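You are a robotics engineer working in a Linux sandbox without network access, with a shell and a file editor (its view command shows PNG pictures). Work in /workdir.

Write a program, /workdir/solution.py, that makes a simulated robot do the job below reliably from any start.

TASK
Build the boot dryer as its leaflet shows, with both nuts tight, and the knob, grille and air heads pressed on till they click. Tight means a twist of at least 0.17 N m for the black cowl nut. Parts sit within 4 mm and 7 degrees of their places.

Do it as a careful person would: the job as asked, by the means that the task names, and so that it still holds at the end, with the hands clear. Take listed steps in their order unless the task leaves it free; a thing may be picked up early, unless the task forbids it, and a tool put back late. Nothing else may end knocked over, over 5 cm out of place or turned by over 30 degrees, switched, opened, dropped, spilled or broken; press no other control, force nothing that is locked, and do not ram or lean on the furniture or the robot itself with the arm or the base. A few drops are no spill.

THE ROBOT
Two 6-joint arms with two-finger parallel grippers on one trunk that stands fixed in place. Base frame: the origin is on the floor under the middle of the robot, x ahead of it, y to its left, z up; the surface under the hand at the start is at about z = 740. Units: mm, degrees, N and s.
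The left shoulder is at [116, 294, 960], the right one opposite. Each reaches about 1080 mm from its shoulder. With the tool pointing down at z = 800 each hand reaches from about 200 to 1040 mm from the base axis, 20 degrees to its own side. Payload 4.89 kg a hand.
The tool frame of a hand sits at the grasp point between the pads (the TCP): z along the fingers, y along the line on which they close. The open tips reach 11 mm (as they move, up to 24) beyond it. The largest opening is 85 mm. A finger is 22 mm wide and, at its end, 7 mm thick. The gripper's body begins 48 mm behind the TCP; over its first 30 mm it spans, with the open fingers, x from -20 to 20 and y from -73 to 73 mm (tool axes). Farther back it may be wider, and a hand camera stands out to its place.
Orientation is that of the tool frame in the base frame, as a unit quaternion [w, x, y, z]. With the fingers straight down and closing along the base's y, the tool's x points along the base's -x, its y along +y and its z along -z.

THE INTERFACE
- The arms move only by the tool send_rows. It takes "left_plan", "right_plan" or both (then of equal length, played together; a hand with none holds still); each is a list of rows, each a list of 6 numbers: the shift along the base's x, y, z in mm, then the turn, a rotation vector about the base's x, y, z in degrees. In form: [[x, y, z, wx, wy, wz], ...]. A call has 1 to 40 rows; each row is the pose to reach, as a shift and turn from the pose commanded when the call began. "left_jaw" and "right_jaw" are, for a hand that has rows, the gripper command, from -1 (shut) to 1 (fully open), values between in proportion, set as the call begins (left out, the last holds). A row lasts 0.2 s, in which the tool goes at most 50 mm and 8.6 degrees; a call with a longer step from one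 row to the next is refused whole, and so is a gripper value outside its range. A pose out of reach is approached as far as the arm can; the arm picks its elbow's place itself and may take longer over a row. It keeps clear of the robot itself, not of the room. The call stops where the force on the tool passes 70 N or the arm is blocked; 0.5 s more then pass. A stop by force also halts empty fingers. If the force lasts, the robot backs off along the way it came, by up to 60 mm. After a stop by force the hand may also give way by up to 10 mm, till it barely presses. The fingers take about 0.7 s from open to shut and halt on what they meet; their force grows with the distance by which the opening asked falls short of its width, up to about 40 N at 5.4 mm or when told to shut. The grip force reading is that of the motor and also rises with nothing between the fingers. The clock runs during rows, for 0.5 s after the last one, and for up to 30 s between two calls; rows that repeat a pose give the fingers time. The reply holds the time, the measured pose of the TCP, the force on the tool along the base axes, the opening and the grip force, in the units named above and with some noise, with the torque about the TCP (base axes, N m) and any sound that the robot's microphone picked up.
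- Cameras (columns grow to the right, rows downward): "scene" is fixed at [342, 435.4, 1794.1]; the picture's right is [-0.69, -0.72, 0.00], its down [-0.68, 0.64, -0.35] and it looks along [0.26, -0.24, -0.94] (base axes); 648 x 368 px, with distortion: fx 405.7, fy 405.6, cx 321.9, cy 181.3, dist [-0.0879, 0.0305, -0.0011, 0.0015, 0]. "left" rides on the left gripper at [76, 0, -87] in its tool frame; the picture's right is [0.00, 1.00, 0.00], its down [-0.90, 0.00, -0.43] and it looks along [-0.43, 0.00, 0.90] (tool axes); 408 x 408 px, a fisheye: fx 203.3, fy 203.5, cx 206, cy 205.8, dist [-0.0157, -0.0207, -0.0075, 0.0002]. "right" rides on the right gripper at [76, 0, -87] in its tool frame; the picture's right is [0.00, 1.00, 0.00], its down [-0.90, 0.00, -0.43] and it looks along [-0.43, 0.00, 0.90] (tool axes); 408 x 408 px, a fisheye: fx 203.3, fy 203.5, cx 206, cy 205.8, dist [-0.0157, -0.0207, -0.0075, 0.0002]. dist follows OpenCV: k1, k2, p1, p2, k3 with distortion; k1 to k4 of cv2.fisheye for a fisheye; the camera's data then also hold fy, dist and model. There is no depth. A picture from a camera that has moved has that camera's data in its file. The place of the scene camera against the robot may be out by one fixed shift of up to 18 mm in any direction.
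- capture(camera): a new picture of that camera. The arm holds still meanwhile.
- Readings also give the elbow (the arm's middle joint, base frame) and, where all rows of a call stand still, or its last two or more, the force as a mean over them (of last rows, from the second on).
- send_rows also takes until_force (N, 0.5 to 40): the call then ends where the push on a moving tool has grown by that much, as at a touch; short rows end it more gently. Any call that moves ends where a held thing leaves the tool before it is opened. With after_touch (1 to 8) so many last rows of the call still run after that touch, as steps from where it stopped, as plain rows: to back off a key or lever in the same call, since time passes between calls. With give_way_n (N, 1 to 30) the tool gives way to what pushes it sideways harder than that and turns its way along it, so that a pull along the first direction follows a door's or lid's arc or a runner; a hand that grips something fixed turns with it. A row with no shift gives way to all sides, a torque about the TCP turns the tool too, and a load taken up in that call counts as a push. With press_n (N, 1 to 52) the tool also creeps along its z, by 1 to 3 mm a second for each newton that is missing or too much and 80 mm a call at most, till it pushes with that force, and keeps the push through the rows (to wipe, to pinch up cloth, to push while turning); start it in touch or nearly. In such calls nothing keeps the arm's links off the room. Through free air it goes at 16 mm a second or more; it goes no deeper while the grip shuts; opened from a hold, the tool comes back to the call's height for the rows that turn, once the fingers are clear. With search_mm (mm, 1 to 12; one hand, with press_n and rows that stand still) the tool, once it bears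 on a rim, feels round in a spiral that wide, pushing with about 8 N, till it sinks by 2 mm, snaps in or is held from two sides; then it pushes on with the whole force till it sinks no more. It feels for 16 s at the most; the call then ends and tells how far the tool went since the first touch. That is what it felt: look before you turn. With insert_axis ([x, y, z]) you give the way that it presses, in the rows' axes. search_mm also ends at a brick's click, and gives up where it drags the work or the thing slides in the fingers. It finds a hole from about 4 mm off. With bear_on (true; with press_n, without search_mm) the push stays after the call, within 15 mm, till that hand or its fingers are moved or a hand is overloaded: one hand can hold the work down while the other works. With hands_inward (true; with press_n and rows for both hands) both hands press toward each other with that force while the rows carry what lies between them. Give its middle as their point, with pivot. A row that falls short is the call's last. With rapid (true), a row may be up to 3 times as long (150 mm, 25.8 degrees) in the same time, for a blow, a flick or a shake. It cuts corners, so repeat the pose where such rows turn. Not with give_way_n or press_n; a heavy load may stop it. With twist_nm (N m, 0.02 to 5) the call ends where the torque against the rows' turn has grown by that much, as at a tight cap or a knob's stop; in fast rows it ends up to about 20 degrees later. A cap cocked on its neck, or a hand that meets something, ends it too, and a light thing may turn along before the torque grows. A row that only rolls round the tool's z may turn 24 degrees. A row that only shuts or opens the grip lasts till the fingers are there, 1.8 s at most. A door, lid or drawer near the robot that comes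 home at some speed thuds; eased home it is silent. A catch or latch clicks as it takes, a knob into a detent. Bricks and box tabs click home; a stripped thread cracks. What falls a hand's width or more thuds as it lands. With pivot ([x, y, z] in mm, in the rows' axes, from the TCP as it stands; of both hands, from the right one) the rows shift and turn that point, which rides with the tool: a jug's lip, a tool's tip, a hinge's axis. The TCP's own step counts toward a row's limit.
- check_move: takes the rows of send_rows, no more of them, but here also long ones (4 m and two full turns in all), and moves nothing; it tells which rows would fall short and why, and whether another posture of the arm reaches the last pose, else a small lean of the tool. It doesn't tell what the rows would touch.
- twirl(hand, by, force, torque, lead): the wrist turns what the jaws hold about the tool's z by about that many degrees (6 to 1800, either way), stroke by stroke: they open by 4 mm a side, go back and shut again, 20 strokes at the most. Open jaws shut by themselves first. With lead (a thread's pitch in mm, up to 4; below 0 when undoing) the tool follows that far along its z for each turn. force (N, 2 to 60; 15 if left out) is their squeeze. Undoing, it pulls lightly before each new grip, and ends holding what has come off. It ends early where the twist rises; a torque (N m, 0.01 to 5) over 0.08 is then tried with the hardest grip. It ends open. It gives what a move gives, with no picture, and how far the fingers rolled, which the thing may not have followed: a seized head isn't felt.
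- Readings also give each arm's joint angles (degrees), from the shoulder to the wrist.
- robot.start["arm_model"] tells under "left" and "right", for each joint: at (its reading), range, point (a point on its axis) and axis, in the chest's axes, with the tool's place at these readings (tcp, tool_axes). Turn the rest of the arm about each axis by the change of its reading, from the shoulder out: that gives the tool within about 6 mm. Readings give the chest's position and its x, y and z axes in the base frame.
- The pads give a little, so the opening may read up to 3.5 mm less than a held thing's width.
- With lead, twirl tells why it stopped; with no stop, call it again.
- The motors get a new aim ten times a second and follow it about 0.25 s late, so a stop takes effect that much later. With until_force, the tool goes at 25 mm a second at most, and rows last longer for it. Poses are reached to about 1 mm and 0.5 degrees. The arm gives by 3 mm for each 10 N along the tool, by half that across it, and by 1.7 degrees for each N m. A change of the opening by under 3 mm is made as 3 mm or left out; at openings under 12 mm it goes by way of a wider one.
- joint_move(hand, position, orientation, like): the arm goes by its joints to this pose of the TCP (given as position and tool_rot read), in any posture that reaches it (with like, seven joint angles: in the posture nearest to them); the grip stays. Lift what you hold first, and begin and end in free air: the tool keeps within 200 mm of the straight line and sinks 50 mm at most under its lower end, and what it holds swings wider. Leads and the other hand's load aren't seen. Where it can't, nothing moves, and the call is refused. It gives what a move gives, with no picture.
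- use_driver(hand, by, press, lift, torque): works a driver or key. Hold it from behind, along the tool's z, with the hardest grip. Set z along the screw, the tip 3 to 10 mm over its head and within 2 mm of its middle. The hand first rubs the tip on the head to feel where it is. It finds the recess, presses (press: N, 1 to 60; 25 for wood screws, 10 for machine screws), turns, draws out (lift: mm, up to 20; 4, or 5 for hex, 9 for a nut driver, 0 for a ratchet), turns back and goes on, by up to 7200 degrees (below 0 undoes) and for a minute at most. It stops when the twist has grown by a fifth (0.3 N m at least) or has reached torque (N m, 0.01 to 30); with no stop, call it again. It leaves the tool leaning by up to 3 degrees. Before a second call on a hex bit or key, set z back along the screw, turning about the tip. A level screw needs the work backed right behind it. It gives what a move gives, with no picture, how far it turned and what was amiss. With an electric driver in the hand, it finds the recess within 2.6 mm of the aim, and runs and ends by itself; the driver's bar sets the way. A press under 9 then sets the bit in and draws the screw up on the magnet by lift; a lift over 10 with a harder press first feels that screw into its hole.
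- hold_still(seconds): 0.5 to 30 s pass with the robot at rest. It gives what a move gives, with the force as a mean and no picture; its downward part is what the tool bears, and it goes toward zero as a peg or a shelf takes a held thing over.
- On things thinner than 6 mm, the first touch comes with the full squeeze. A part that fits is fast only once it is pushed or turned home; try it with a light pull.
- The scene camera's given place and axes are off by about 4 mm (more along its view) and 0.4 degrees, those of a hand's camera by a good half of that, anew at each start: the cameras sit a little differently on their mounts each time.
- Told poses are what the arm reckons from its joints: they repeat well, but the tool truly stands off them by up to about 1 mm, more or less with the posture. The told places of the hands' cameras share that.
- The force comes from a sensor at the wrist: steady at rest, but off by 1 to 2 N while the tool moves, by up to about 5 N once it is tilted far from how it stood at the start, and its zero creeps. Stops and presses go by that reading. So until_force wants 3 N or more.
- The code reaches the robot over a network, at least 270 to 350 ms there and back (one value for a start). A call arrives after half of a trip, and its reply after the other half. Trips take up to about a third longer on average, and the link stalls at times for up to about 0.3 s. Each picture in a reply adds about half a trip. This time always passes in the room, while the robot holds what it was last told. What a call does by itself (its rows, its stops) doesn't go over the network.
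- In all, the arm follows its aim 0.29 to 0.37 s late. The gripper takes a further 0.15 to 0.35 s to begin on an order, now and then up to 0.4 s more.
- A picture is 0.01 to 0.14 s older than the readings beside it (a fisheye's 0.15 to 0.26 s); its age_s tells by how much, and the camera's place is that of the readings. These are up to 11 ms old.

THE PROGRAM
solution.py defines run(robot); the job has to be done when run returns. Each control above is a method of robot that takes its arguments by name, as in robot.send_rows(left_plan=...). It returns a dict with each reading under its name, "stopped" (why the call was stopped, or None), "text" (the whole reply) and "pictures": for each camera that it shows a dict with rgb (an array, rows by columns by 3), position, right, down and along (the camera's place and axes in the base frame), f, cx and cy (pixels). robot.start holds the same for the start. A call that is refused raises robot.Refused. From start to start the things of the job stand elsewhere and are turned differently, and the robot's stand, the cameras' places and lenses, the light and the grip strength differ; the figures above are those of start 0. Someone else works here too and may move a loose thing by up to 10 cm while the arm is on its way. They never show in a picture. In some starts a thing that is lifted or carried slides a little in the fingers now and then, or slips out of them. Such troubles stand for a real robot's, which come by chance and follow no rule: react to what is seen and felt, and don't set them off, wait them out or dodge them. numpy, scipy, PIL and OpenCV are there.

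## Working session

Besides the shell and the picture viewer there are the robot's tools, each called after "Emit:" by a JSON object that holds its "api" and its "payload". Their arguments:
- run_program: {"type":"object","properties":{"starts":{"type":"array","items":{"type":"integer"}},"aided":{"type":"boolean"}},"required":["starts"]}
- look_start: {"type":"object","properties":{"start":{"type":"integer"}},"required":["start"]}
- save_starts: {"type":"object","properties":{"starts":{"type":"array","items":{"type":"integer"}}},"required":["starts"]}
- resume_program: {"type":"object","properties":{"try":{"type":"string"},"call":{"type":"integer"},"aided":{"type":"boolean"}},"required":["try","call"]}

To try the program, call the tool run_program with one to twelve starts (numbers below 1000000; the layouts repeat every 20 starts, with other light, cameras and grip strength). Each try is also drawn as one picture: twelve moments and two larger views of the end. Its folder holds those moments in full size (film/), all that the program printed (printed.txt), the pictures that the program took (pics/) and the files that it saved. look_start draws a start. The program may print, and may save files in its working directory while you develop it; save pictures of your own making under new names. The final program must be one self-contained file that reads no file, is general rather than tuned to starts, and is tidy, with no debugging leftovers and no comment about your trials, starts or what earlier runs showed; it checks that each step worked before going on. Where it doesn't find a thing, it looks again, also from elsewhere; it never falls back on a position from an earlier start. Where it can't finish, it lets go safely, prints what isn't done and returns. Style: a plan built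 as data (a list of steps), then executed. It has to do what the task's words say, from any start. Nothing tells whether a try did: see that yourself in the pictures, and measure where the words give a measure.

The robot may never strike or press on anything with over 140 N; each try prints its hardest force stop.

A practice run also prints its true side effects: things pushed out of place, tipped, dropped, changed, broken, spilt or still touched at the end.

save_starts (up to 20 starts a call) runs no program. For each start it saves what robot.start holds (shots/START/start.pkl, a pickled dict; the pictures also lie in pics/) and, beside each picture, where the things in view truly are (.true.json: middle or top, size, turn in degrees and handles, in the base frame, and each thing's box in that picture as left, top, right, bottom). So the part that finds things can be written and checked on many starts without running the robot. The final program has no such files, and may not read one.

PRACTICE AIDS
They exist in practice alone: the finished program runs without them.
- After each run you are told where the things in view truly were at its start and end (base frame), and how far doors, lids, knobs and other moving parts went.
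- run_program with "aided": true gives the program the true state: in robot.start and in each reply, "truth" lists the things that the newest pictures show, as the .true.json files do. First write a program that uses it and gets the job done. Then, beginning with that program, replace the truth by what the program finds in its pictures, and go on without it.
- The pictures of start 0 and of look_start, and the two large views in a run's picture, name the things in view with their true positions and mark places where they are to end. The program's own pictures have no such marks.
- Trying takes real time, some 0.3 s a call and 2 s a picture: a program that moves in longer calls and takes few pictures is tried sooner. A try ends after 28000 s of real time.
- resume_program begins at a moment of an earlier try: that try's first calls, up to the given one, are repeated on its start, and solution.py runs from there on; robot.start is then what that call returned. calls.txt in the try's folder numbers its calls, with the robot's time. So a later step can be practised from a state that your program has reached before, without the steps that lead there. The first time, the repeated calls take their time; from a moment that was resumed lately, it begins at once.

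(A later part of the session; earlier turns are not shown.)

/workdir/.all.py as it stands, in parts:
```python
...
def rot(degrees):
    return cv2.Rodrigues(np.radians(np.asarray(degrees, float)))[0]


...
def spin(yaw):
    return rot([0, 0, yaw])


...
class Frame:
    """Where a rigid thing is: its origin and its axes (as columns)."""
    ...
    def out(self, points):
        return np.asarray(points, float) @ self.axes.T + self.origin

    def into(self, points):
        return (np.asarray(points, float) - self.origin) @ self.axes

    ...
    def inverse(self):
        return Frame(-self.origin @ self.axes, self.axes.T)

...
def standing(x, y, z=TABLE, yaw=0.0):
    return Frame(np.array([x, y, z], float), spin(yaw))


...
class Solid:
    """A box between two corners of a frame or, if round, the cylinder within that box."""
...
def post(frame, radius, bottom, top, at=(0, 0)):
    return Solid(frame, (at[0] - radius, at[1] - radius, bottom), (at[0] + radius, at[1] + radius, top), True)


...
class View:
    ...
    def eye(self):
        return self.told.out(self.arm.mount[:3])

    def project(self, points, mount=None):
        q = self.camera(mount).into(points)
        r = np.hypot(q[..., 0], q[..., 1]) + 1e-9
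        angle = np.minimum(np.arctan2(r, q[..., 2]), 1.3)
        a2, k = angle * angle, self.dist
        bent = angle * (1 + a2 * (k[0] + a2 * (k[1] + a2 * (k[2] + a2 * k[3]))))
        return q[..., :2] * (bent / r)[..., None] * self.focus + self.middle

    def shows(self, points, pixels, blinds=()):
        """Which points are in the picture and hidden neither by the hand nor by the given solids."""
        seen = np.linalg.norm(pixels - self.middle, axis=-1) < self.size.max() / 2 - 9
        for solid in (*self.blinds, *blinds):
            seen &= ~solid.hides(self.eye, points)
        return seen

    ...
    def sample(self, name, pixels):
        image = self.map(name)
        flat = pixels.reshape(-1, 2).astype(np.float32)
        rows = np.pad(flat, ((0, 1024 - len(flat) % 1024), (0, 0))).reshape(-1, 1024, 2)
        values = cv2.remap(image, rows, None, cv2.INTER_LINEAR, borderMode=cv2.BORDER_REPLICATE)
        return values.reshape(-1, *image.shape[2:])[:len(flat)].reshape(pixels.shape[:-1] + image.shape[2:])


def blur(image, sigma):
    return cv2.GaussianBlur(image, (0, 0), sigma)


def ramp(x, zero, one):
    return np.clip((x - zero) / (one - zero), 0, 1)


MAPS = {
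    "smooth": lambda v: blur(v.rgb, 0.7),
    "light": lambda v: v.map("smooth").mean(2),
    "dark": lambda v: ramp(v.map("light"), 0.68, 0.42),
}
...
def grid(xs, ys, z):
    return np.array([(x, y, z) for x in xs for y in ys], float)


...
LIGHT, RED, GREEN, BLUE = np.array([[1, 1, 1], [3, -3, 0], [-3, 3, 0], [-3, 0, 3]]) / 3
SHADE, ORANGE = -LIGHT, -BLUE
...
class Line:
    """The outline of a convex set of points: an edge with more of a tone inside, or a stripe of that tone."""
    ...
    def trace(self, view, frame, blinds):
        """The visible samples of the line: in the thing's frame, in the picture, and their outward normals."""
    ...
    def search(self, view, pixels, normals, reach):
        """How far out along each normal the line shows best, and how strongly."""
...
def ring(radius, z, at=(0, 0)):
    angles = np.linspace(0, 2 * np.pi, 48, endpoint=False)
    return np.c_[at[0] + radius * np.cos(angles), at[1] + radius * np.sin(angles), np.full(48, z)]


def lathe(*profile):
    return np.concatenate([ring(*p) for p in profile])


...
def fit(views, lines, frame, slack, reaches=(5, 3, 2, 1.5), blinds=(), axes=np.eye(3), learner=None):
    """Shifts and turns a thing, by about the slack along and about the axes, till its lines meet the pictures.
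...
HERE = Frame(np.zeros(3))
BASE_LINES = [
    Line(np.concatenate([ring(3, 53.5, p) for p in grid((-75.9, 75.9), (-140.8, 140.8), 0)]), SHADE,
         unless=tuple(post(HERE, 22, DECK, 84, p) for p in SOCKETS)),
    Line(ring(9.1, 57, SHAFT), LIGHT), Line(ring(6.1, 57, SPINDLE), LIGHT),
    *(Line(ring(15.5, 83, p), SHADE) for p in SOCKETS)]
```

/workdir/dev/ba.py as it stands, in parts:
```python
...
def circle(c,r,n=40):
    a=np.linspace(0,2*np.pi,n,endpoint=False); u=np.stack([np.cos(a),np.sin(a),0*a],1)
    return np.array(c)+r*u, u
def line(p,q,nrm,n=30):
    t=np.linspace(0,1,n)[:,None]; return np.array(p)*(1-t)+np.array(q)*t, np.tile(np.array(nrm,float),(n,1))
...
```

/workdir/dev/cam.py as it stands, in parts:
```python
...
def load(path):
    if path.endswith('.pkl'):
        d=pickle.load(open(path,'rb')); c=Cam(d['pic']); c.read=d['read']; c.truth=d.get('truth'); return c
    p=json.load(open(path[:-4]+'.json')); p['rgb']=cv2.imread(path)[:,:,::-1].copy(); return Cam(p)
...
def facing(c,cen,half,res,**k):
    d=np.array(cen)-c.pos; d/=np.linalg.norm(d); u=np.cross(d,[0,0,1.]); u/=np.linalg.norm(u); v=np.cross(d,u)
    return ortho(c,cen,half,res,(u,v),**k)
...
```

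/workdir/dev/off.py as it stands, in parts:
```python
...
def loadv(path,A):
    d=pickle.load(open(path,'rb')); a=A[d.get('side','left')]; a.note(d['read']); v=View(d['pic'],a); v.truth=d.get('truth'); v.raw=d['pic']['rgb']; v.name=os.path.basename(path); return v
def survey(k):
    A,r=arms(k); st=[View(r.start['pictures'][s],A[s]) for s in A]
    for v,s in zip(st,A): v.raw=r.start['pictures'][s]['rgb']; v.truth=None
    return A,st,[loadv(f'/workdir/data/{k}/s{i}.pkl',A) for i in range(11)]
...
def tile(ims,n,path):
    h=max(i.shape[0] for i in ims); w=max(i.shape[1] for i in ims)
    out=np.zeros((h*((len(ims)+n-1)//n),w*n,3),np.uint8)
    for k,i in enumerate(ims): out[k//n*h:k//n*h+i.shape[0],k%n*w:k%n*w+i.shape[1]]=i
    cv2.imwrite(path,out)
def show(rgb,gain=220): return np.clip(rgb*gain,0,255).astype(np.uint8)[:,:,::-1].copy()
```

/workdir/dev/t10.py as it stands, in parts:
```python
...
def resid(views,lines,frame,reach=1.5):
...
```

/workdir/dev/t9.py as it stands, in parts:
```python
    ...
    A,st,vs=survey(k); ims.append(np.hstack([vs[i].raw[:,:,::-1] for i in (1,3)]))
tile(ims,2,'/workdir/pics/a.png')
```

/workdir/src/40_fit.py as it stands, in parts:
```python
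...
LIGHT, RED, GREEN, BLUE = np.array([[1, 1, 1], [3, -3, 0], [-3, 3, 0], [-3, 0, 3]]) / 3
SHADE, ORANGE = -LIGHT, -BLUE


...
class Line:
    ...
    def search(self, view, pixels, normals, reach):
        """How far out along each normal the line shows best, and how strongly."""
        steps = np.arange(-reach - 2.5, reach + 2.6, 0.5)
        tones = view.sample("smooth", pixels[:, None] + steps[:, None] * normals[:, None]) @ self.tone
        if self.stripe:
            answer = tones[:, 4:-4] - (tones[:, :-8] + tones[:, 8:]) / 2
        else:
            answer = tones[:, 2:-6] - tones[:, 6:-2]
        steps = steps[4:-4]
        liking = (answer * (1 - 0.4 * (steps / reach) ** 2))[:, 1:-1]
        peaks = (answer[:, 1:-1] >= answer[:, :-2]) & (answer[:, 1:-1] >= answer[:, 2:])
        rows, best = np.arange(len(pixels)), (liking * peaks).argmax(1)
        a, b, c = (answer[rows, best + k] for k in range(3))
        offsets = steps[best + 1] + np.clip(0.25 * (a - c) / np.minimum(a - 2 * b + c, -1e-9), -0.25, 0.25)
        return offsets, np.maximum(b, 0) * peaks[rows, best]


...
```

```bash
cd /workdir/dev && cat >> off.py <<'E'
def calibrated(k):
    A,st,vs=survey(k); o,y,ml,mr=pickle.load(open('/workdir/dev/bases.pkl','rb'))[k]
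    A['left'].mount=ml; A['right'].mount=mr
    return A,st,vs,Frame(o,spin(y))
def plane(views,frame,us,vs,name='smooth',blinds=()):
    P=frame.out(np.stack(np.meshgrid(us,vs,[0.],indexing='ij'),-1)[:,:,0]); T=0;W=1e-6
    for v in views:
        px=v.project(P); w=v.shows(P,px,blinds)*(300/np.linalg.norm(P-v.eye,axis=-1))**4; s=v.sample(name,px)
        if s.ndim==3: w=w[...,None]
        T=T+w*s; W=W+w
    return T/W
E
cat > t11.py <<'E'
from off import *
xs=np.arange(450,-400,-2.); ys=np.arange(560,-900,-2.); L=[]
for k in range(20):
    A,st,vs,B=calibrated(k); L.append(plane(vs+st,B,xs,ys))
    l=L[-1].mean(2); 
    a=l[(xs>-250)&(xs<250)].mean(0); m=(ys>380)&(ys<520); 
    b=l[:,(ys>-350)&(ys<420)].mean(1); g=np.gradient(b); mm=xs<-200
    c=np.median(l[:,((ys>-450)&(ys<-300))|((ys>280)&(ys<420))],1); gc=np.gradient(c); m3=xs>250
    print(k,'left',ys[m][a[m].argmin()],a[m].min().round(2),'front',xs[mm][g[mm].argmin()],'back',xs[m3][c[m3].argmin()],xs[m3][gc[m3].argmax()],c[m3].min().round(2))
im=show(np.median(L,0),230); im2=show(L[12],230)
for i in (im,im2):
  for y in range(-800,600,100): cv2.putText(i,str(y),(int((560-y)/2),12),0,.35,(0,0,255)); cv2.line(i,(int((560-y)/2),0),(int((560-y)/2),20),(0,0,255))
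  for x in range(-300,500,100): cv2.putText(i,str(x),(0,int((450-x)/2)),0,.35,(0,0,255)); cv2.line(i,(0,int((450-x)/2)),(30,int((450-x)/2)),(0,0,255))
cv2.imwrite('/workdir/pics/a.png',cv2.resize(np.vstack([im,im2]),None,fx=1.5,fy=1.5))
E
python t11.py
```

```text
0 left 444.0 0.46 front -272.0 back 438.0 426.0 0.65
1 left 444.0 0.45 front -272.0 back 438.0 426.0 0.7
2 left 444.0 0.42 front -272.0 back 434.0 424.0 0.6
3 left 442.0 0.4 front -272.0 back 434.0 424.0 0.69
4 left 444.0 0.45 front -272.0 back 434.0 426.0 0.72
5 left 444.0 0.45 front -272.0 back 436.0 424.0 0.69
6 left 444.0 0.43 front -272.0 back 436.0 424.0 0.67
7 left 442.0 0.4 front -272.0 back 432.0 420.0 0.7
8 left 442.0 0.44 front -272.0 back 436.0 426.0 0.66
9 left 444.0 0.46 front -272.0 back 436.0 424.0 0.66
10 left 442.0 0.39 front -272.0 back 434.0 424.0 0.67
11 left 444.0 0.43 front -272.0 back 434.0 424.0 0.66
12 left 442.0 0.41 front -272.0 back 436.0 424.0 0.69
13 left 442.0 0.43 front -272.0 back 442.0 424.0 0.72
14 left 444.0 0.44 front -272.0 back 434.0 424.0 0.68
15 left 444.0 0.44 front -272.0 back 450.0 426.0 0.67
16 left 444.0 0.44 front -272.0 back 428.0 392.0 0.76
17 left 442.0 0.42 front -272.0 back 436.0 426.0 0.64
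18 left 444.0 0.43 front -272.0 back 434.0 424.0 0.62
19 left 444.0 0.46 front -272.0 back 434.0 428.0 0.69
```

View /workdir/pics/a.png

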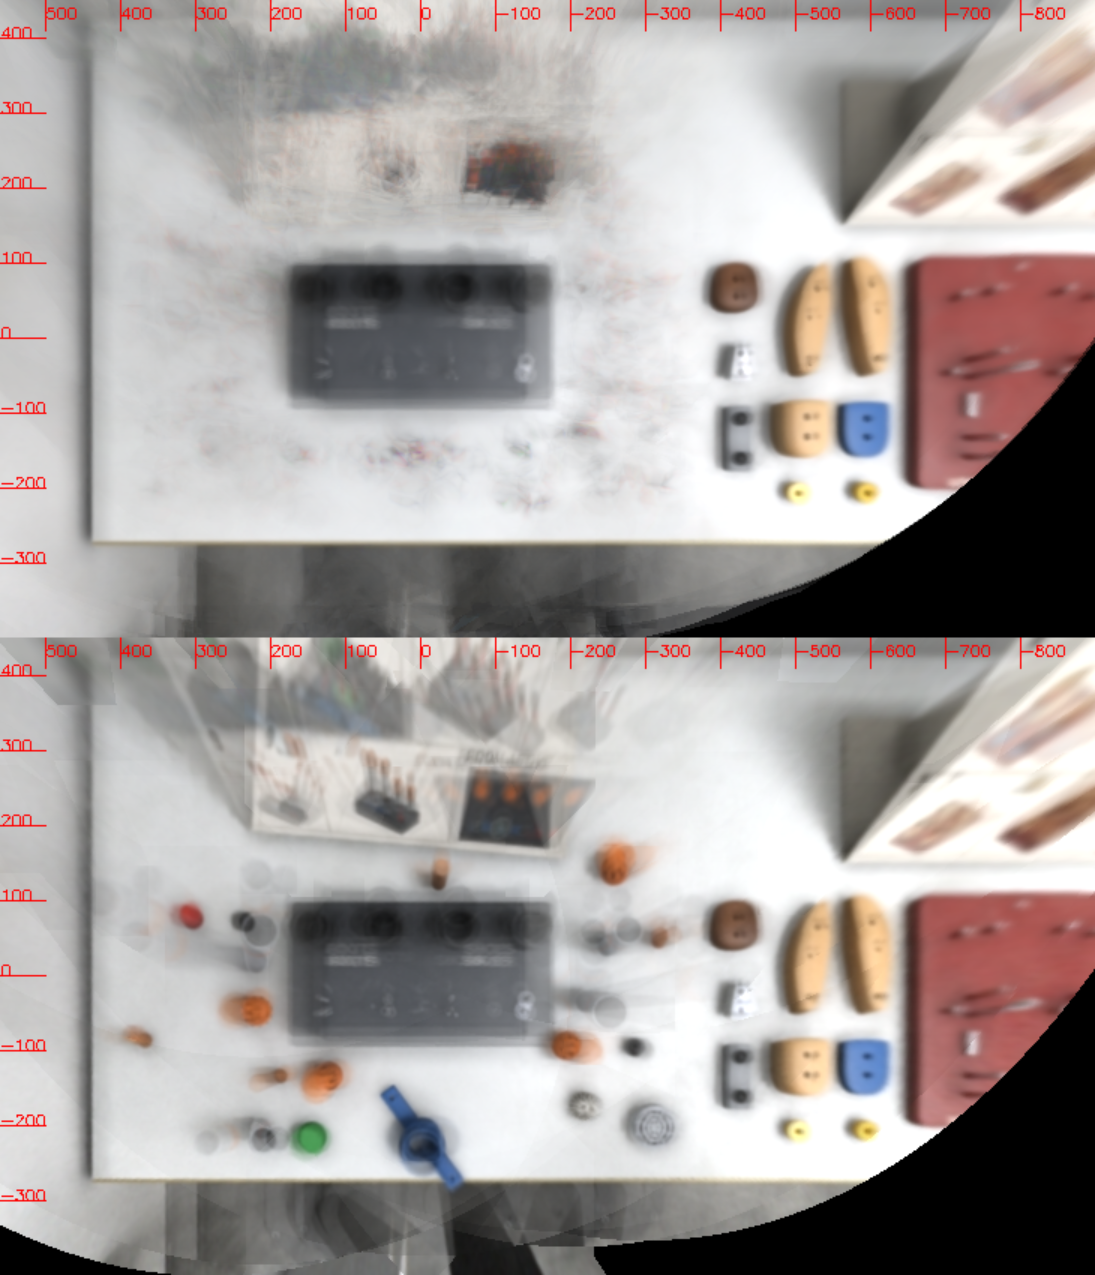

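```bash
cd /workdir/dev && cat > t12.py <<'E'
from off import *
A,st,vs,B=calibrated(0)
from scipy.optimize import minimize
def fr(x): return standing(x[0],x[1],740,x[2])@Frame(np.zeros(3),rot([0,x[3],0])@np.array([[0,0,-1.],[0,1,0],[1,0,0]]))
us=np.arange(0,300,3.);ws=np.arange(-200,200,3.)
V=[vs[i] for i in (1,3,4,5,8,10)]
def cost(x,V):
    P=fr(x).out(np.stack(np.meshgrid(us,ws,[0.],indexing='ij'),-1)[:,:,0]); S=[];W=[]
    for v in V:
        px=v.project(P); W.append(v.shows(P,px)); s=v.sample('light',px); S.append(s/np.percentile(s[W[-1]],75) if W[-1].any() else s)
    S=np.array(S);W=np.array(W); m=(S*W).sum(0)/(W.sum(0)+1e-6); return (abs(S-m)*W).sum()/W.sum()
r=minimize(cost,[836,103,-15.6,27],args=(V,),method='Nelder-Mead',options=dict(initial_simplex=np.array([836,103,-15.6,27])+np.r_[np.zeros((1,4)),np.diag([8,.01,2,2])],maxfev=200)); print(r.x,r.fun)
a=np.arange(340,-20,-.5);b=np.arange(240,-240,-.5)
im=show(plane(V,fr(r.x),a,b),230)
for y in range(-220,240,20): cv2.putText(im,str(y),(int((240-y)*2),12),0,.35,(0,0,255)); cv2.line(im,(int((240-y)*2),0),(int((240-y)*2),720),(0,0,255) if y%100==0 else (200,200,255))
for x in range(0,340,20): cv2.putText(im,str(x),(0,int((340-x)*2)),0,.35,(0,0,255)); cv2.line(im,(0,int((340-x)*2)),(960,int((340-x)*2)),(0,0,255) if x%100==0 else (200,200,255))
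cv2.imwrite('/workdir/pics/a.png',im)
E
python t12.py
```

```text
[826.38862479 103.00779622 -15.60360133  29.49025432] 0.01783641811364664
```

View /workdir/pics/a.png

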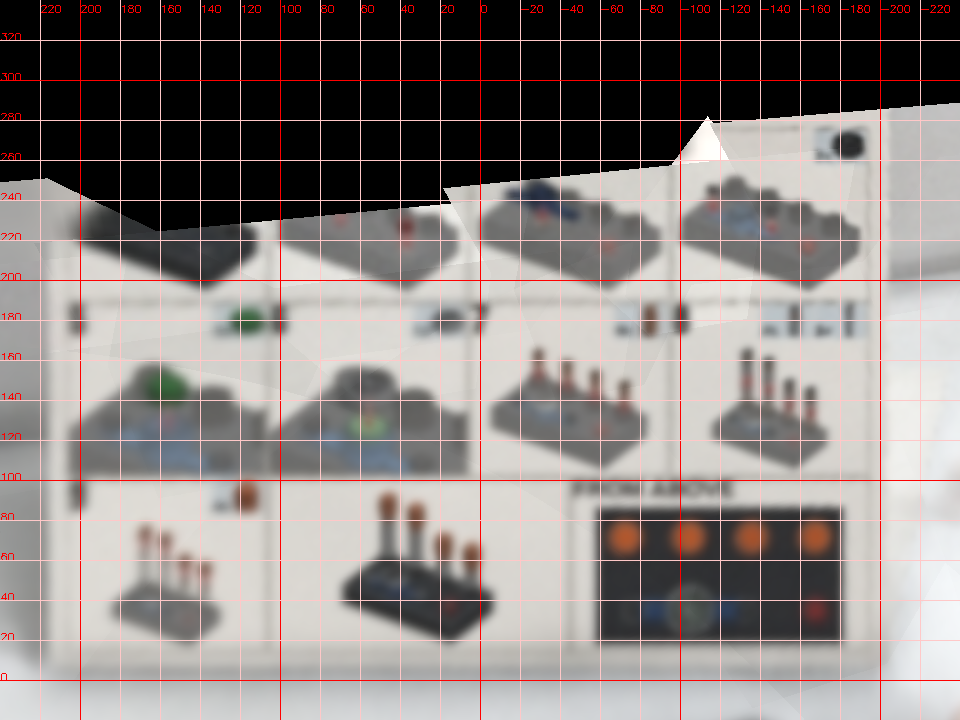

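```bash
cd /workdir && python - <<'E'
import re
p='src/40_fit.py'; s=open(p).read()
s=s.replace('''SHADE, ORANGE = -LIGHT, -BLUE
''','''SHADE, ORANGE, EITHER = -LIGHT, -BLUE, LIGHT.copy()
''').replace('''        steps = steps[4:-4]
''','''        if self.tone is EITHER:
            answer = np.abs(answer)
        steps = steps[4:-4]
''')
open(p,'w').write(s)
E
cd dev; sed -n 1,40p e2.py; ls ../runs/004_start0/*.pkl | sed 's/.*\///' | tr '\n' ' '
cat > t13.py <<'E'
from off import *
from cam import load,facing
ims=[]
D='/workdir/runs/'
for f,c,h in [('008_start0/head_pre',(515,182,762),32),('008_start0/head_done',(718.7,259.9,899),32),('008_start0/head_held',(515,182,802),32),('008_start0/nut_pre',None,0),('005_start0/cowl_pre',(539,391,757),45),('005_start0/cowl_held',(539,391,797),45),('008_start0/filter_over',(634,185,812),45),('008_start0/tube_held',(769,351,850),32),('005_start0/wheel_held',(469,29,787),28),('006_start0/nut_held',(486,117,787),22)]:
    if c is None: continue
    ims.append(facing(load(D+f+'.pkl'),c,h,h/190,gain=1.3,gamma=.8))
tile(ims,3,'/workdir/pics/a.png')
E
python t13.py
```

```text
def run(robot):
    b=Bot(robot)
    b.move('right',[450,-350,1100])
    b.move('left',[640,140,1000])
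    k=0
    for y,az in ((244,0),(175,0),(106,0),(23,0)):
        b.move('left',[690,y,850],DOWN,hold=2); b.show('left'); b.snap('left',f'a{k}'); k+=1
    for y in (26,102,177,253):
        b.move('left',[780,y-10,880],DOWN,hold=2); b.show('left'); b.snap('left',f'a{k}'); k+=1
    b.move('left',[680,140,950],DOWN)
    for az in (0,60,120,180,120,0,-60,-120,-60,0):
        b.move('left',[680,140,950],rz(az)@DOWN,hold=2); b.show('left'); b.snap('left',f'a{k}'); k+=1
    for y in (244,175,106,23):
        b.move('left',[655,y+10,840],ry(-40)@DOWN,hold=2); b.show('left'); b.snap('left',f'a{k}'); k+=1
    b.move('left',[600,100,950],DOWN)
    for n,p in (('wheel',[469,29]),('nut',[486,117]),('head',[515,182]),('knob',[504,249]),('cowl',[539,391])):
        b.move('left',[p[0]+50,p[1],860],DOWN); 
        b.move('left',[p[0]+50,p[1],810],DOWN,hold=2); b.snap('left',n+'0')
        b.move('left',[p[0]+35,p[1],805],ry(-35)@DOWN,hold=2); b.snap('left',n+'1')
        b.move('left',[p[0]+50,p[1],860],DOWN)
    b.move('left',[539,391+50,860],rz(90)@DOWN)
    b.move('left',[539,391+50,810],rz(90)@DOWN,hold=2); b.snap('left','cowl2')
    b.move('left',[539,391+35,805],rz(90)@ry(-35)@DOWN,hold=2); b.snap('left','cowl3')
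    b.move('left',[539,391+50,900],rz(90)@DOWN)
    b.move('left',[500,420,1000],DOWN)
    b.move('right',[480,-93,1000],DOWN)
    b.move('right',[430,-93+50,950],rz(90)@DOWN)
    b.move('right',[430,-93+50,900],rz(90)@DOWN,hold=2); b.snap('right','grille0')
    b.move('right',[430,-93+50,950],rz(0)@DOWN)
    b.move('right',[430,-93+50,800],rz(0)@DOWN,hold=2); b.snap('right','grille1')
a0.pkl a1.pkl a10.pkl a11.pkl a12.pkl a13.pkl a14.pkl a15.pkl a16.pkl a17.pkl a18.pkl a19.pkl a2.pkl a20.pkl a21.pkl a3.pkl a4.pkl a5.pkl a6.pkl a7.pkl a8.pkl a9.pkl cowl0.pkl cowl1.pkl cowl2.pkl cowl3.pkl grille0.pkl grille1.pkl head0.pkl head1.pkl knob0.pkl knob1.pkl nut0.pkl nut1.pkl wheel0.pkl wheel1.pkl 
```

View /workdir/pics/a.png

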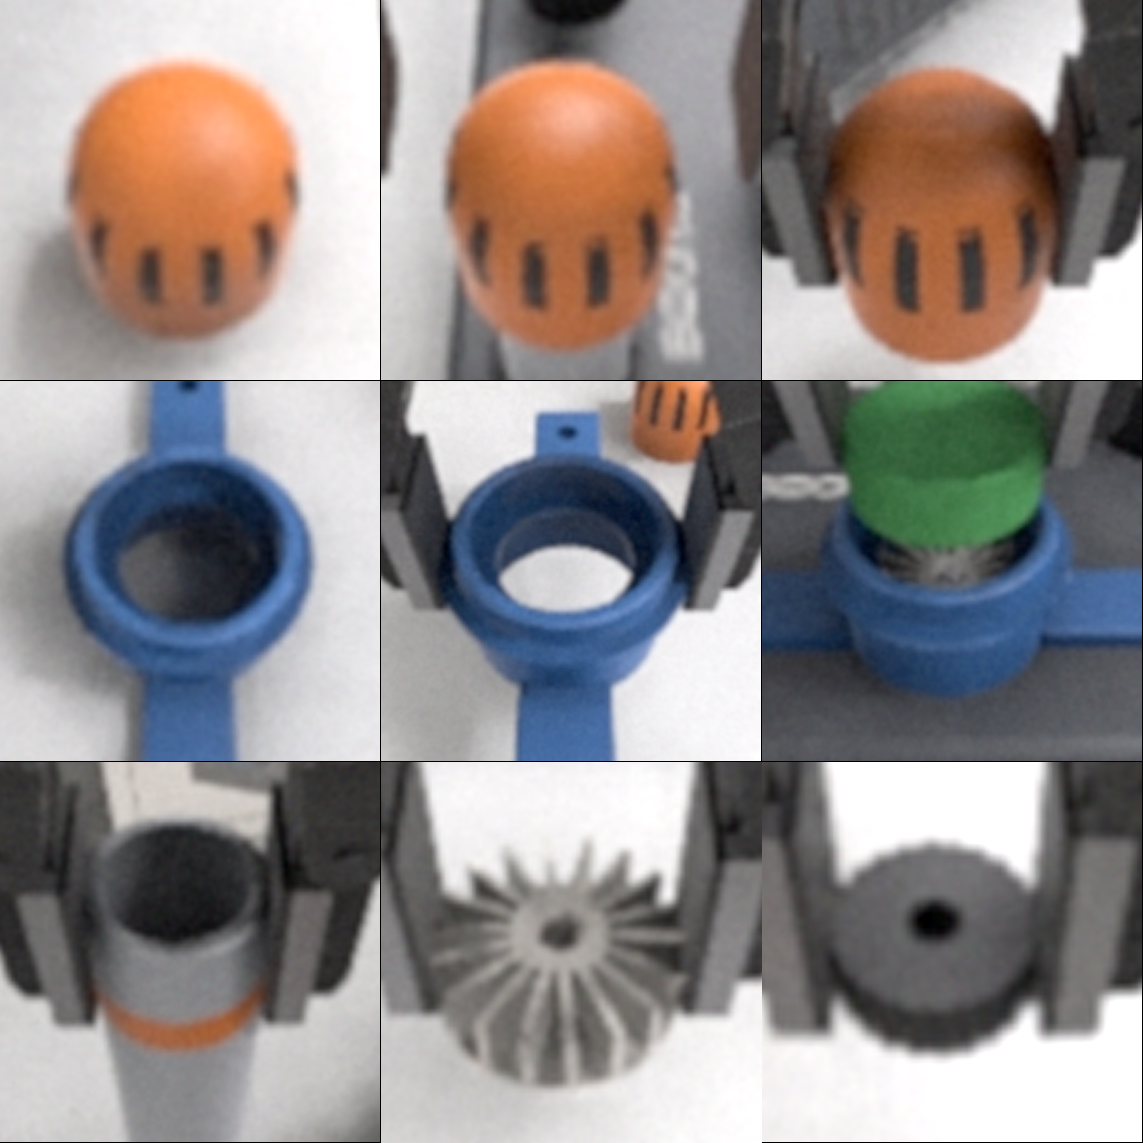

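```bash
cd /workdir/dev && cat > t14.py <<'E'
from off import *
from t10 import resid
from scipy.optimize import minimize
A,st,vs,B=calibrated(0); D='/workdir/runs/'
av=[loadv(D+f'004_start0/a{k}.pkl',A) for k in range(8,18)]
B=fit(av+vs[2:],BASE_LINES,B,(20,20,1,0,0,5),(2,1.5,1.5),learner=A['left']); print(B.origin,A['left'].mount.round(2))
def block(x,y,z0,z1): return np.r_[grid((-x,x),(-y,y),z0),grid((-x,x),(-y,y),z1)]
def cowl(r0,rf,z0,z1,rn,zt,hx,hy,hz,ri,rh):
    return [Line(lathe((r0,0),(rf,z0),(rf,z1),(rn,zt)),BLUE,unless=(Solid(HERE,(-79,-12,0),(79,12,7)),)),Line(block(hx,hy,0,hz),BLUE,unless=(post(HERE,30,0,34),)),
      Line(ring(rh,hz,(65,0)),-BLUE,upward),Line(ring(rh,hz,(-65,0)),-BLUE,upward),Line(ring(ri,zt),SHADE,upward)]
M={'knob':(lambda r,h,r2:[Line(lathe((r,0),(r2,h)),RED)],[14,18,14],['004_start0/knob0','004_start0/knob1','005_start0/knob_pre'],'005_start0/knob_held',(504,249)),
'wheel':(lambda rh,rb,r,z:[Line(ring(rh,14),SHADE,upward),Line(ring(rb,14),LIGHT,upward),Line(ring(r,z),EITHER,sideways)],[2.3,6.5,19,0],['004_start0/wheel0','004_start0/wheel1','005_start0/wheel_pre'],'005_start0/wheel_held',(469,29)),
'nut':(lambda rh,r,h:[Line(ring(rh,h),SHADE,upward),Line(lathe((r,0),(r,h)),EITHER)],[2.4,12.3,14],['004_start0/nut0','004_start0/nut1','005_start0/nut_pre'],'005_start0/nut_held',(486,117)),
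'head':(lambda r0,z1,r2,z2,r3,z3,r4,z4:[Line(lathe((r0,0),(19.4,4),(19.4,z1),(r2,z2),(r3,z3),(r4,z4)),ORANGE)],[19,29,17.5,36,12,41.5,5,43.7],['004_start0/head0','004_start0/head1','008_start0/head_pre'],'008_start0/head_held',(515,182)),
'cowl':(cowl,[25,29,20,24,25,34,78,11,6,21.5,3.3],['004_start0/cowl0','004_start0/cowl1','004_start0/cowl2','004_start0/cowl3','005_start0/cowl_pre'],'005_start0/cowl_held',(539,391)),
'filter':(lambda r,h:[Line(lathe((r,0),(r,h)),GREEN)],[20.5,16],['008_start0/filter_pre'],'008_start0/filter_held',(817,467)),
'cart':(lambda r,h:[Line(lathe((r,0),(r,h)),ORANGE)],[10,42],['008_start0/cart_pre'],'008_start0/cart_held',(912,379)),
'grille':(lambda a,b,c,r,z:[*(Line(ring(q,z),SHADE,upward,True) for q in (a,b,c)),Line(lathe((r,0),(r,18)),EITHER)],[8,14.5,21.5,29,18],['008_start0/grille_pre'],'008_start0/grille_held',(430,-93)),
'tube':(lambda rh,z1,z2,r:[Line(ring(rh,90),SHADE,upward),Line(lathe((r,z1),(r,z1)),ORANGE,sideways),Line(ring(r,z2),-ORANGE,sideways),Line(lathe((r,0),(r,90)),EITHER)],[12,65,72,15],['008_start0/tube_pre'],'008_start0/tube_held',(769,351)),
}
for n in sys.argv[1:]:
    mk,x,fs,held,xy=M[n]; x=np.array(x,float); V=[loadv(D+f+'.pkl',A) for f in fs]; H=loadv(D+held+'.pkl',A)
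    sl=(9,9,0,0,0,9*(n=='cowl')); V+=[v for v in vs[2:] if np.linalg.norm(v.eye[:2]-xy)<200]
    f=standing(*xy,740,4); g=standing(*xy,780,4)
    for it in range(3):
        f=fit(V,mk(*x),f,sl,(3,2,1.5)); g=fit([H],mk(*x),g,sl,(4,3,2))
        def cost(x):
            c=0
            for views,fr in((V,f),([H],g)):
              for v in views:
                for l in mk(*x):
                    p,px,nn,_=l.trace(v,fr,())
                    if len(p): o,s=l.search(v,px,nn,2); c+=np.average(np.minimum(o*o,1),weights=ramp(s,.015,.08)+1e-6)*len(p)**0*(150/np.linalg.norm(v.eye-fr.origin))**2
            return c
        x=minimize(cost,x,method='Nelder-Mead',options=dict(initial_simplex=x+np.r_[np.zeros((1,len(x))),.6*np.eye(len(x))],maxfev=25*len(x))).x
    print(n,x.round(1),f.origin.round(1),g.origin.round(1),len(V),'\n   ',resid(V[:len(fs)],mk(*x),f),'\n   ',resid([H],mk(*x),g),'\n   ',resid(V[len(fs):],mk(*x),f))
E
(python t14.py knob wheel nut head filter > /tmp/o1 &  python t14.py cowl cart grille tube > /tmp/o2; wait; cat /tmp/o1 /tmp/o2)
```

```text
[673.8570893  149.23658909 739.25066829] [-1.44  1.34 -3.51  0.07  0.21  0.07]
knob [10.1 17.  13.7] [504.2 248.5 740. ] [502.7 249.5 780. ] 10 
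    0.03/0.19/0.20 
    -0.13/0.29/0.10 
    -0.33/0.24/0.25
wheel [ 3.   7.4 18.7 -0.1] [469.2  28.6 740. ] [470.   29.8 780. ] 7 
    0.01/0.27/0.36 -0.01/0.24/0.17 0.07/0.22/0.18 
    -0.03/0.51/0.23 -0.27/0.26/0.10 -0.50/0.29/0.22 
    -0.13/0.23/0.26 0.52/0.20/0.19 0.15/0.42/0.19
nut [ 2.9 11.8 15.1] [485.8 117.2 740. ] [486. 117. 780.] 9 
    -0.02/0.19/0.10 -0.04/0.45/0.30 
    - - 
    -0.07/0.18/0.10 -0.24/0.21/0.36
head [18.8 26.4 16.9 37.2 11.6 42.9  5.7 44.1] [515.7 181.9 740. ] [514.9 183.  780. ] 9 
    0.05/0.25/0.19 
    -0.08/0.17/0.19 
    -0.42/0.36/0.27
filter [20.3 18.4] [815.2 467.7 740. ] [815.2 469.2 780. ] 1 
    -0.03/0.16/0.08 
    0.04/0.07/0.11 
    -
[673.8570893  149.23658909 739.25066829] [-1.44  1.34 -3.51  0.07  0.21  0.07]
cowl [26.8 28.5 19.2 25.3 24.7 34.3 77.  10.6  6.8 20.9  3.7] [539.7 390.8 740. ] [539.7 391.4 780. ] 7 
    0.08/0.44/0.14 -0.12/0.48/0.18 -0.59/0.71/0.10 -0.61/0.65/0.16 0.10/0.37/0.13 
    -0.61/0.46/0.07 0.07/0.13/0.18 - -0.26/0.69/0.18 -0.10/0.17/0.08 
    -0.74/0.40/0.16 -0.12/0.21/0.19 -0.29/0.25/0.10 -0.15/0.55/0.10 -0.31/0.16/0.14
cart [ 9.3 41.3] [911.9 379.2 740. ] [911.1 378.9 780. ] 1 
    0.08/0.08/0.19 
    0.03/0.10/0.19 
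    -
grille [ 7.7 13.5 19.8 28.5 19. ] [430.  -93.1 740. ] [430.  -91.5 780. ] 2 
    0.02/0.12/0.19 0.24/0.06/0.25 0.45/0.04/0.32 0.30/0.39/0.07 
    -0.31/0.23/0.15 -0.23/0.19/0.20 -0.19/0.22/0.27 -0.20/0.23/0.18 
    -0.49/0.20/0.05 -0.13/0.13/0.05 0.23/0.23/0.14 0.43/0.39/0.14
tube [12.  63.5 72.9 15.2] [770.2 349.8 740. ] [770.9 351.2 780. ] 2 
    -0.15/0.13/0.35 0.46/0.06/0.19 -0.46/0.23/0.19 -0.01/0.22/0.05 
    0.23/0.51/0.15 -0.13/0.14/0.24 0.26/0.18/0.22 -1.02/0.51/0.11 
    -0.42/0.12/0.39 0.56/0.14/0.20 -0.75/0.28/0.20 -0.60/0.64/0.03
```

```bash
cd /workdir/dev && cat > t15.py <<'E'
from off import *
from t10 import resid
A,st,vs,B=calibrated(0); D='/workdir/runs/'
A['left'].mount=np.array([-1.44,1.34,-3.51,0.07,0.21,0.07])
M={'knob':(lathe((13.8,0),(13.8,18)),RED,['004_start0/knob0','004_start0/knob1','005_start0/knob_pre'],'005_start0/knob',(504,249)),
'nut':(lathe((12.3,0),(12.3,14)),SHADE,['004_start0/nut0','004_start0/nut1','005_start0/nut_pre'],'006_start0/nut',(486,117)),
'filter':(lathe((20.3,0),(20.3,16)),GREEN,['008_start0/filter_pre'],'008_start0/filter',(817,467)),
'cart':(lathe((10,0),(10,42)),ORANGE,['008_start0/cart_pre'],'008_start0/cart',(912,379)),
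'head':(lathe((19.4,0),(19.4,27),(17,36),(11.5,41.8),(5,44)),ORANGE,['004_start0/head0','004_start0/head1','008_start0/head_pre'],'008_start0/head',(515,182))}
ims=[]
for n,(P,tone,fs,held,xy) in M.items():
  for g in (1,2.2):
    MAPS['smooth']=lambda v:blur(v.rgb**g,.7)/g**.5
    V=[loadv(D+f+'.pkl',A) for f in fs]; H=loadv(D+held+'_held.pkl',A); O=loadv(D+held+'_over.pkl',A); L=[Line(P,tone)]
    f=fit(V,L,standing(*xy),(9,9,0,0,0,0),(3,2,1.5)); h=fit([H],L,standing(*xy,780),(9,9,0,0,0,0),(4,3,2))
    o=fit([O],L,O.tool@H.tool.inverse()@h,(3,3,3,0,0,0),(2,2)); h2=fit([H],L,h,(3,3,3,0,0,0),(2,2))
    print(n,g,f.origin.round(1),h.origin.round(1),resid(V,L,f),resid([H],L,h),resid([O],L,o),H.tool.into(h.origin).round(1),H.tool.into(h2.origin).round(1),O.tool.into(o.origin).round(1))
    if g==1:
      for v,fr in ((V[0],f),(V[-1],f),(H,h),(O,o)):
        p,px,nn,_=L[0].trace(v,fr,()); off,s=L[0].search(v,px,nn,2); c=px.mean(0).astype(int)-45
        im=cv2.resize(show(v.rgb,230)[c[1]:c[1]+90,c[0]:c[0]+90],None,fx=4,fy=4,interpolation=cv2.INTER_CUBIC)
        for a,b in zip(px,px+off[:,None]*nn):
            cv2.circle(im,tuple(((a-c+.5)*4).astype(int)),1,(255,255,0),-1); cv2.circle(im,tuple(((b-c+.5)*4).astype(int)),1,(0,255,255),-1)
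        ims.append(im)
tile(ims,4,'/workdir/pics/a.png')
E
python t15.py
```

```text
knob 1 [503.8 248.7 740. ] [503.9 249.5 780. ] -0.50/0.31/0.19 -0.46/0.41/0.17 -0.07/0.22/0.14 [-0.9 -1.  28.8] [-4.1  0.1 33.2] [-1.9  0.8 31.4]
knob 2.2 [504.2 248.5 740. ] [502.9 249.8 780. ] 0.12/0.24/0.11 0.08/0.14/0.10 -0.09/0.17/0.06 [-1.2  0.1 28.8] [-1.   0.1 28.5] [-1.1  0.7 30.1]
nut 1 [486.  117.2 740. ] [487.3 116.6 780. ] -0.12/0.28/0.29 -0.01/0.07/0.13 -0.21/0.71/0.01 [-0.8  0.8 27.5] [-0.9  0.9 27.6] [-2.8  1.6 26.4]
nut 2.2 [486.4 117.  740. ] [487.5 116.3 780. ] 0.14/0.29/0.21 0.00/0.07/0.13 -0.03/0.24/0.03 [-1.2  0.9 27.5] [-1.4  0.9 27.7] [-3.1  0.6 26.5]
filter 1 [815.4 467.6 740. ] [815.3 469.1 780. ] -0.12/0.19/0.10 -0.08/0.09/0.10 -0.01/0.29/0.13 [ 5.1  0.  32.4] [ 3.1  0.1 37.3] [ 5.5  0.8 32.6]
filter 2.2 [816.4 466.4 740. ] [816.3 468.3 780. ] 0.09/0.22/0.09 0.20/0.17/0.05 -0.08/0.19/0.07 [ 6.2  0.  31.9] [ 6.6 -0.1 31.1] [ 4.2  0.8 34.7]
cart 1 [911.4 379.  740. ] [911.6 379.6 780. ] -0.68/0.28/0.20 -0.34/0.14/0.19 -0.27/0.27/0.12 [-0.2  0.2 53.2] [-2.4  0.4 58.1] [-0.2  0.4 56.2]
cart 2.2 [911.7 378.7 740. ] [911.4 379.  780. ] -0.23/0.22/0.14 -0.14/0.11/0.14 -0.05/0.10/0.08 [ 0.4  0.1 53.2] [ 0.1  0.1 53.8] [-0.2  0.6 53.6]
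head 1 [516.2 181.7 740. ] [515.4 182.3 780. ] 0.11/0.45/0.18 0.15/0.19/0.18 -0.04/0.30/0.23 [-0.7  0.7 30. ] [-0.2  0.7 29.3] [ 0.6  0.6 28.6]
head 2.2 [516.4 181.5 740. ] [514.6 183.1 780. ] 0.73/0.44/0.10 0.07/0.14/0.00 0.02/0.17/0.16 [ 0.5  0.6 30. ] [ 1.9  0.5 26.9] [ 0.8  0.4 28.3]
```

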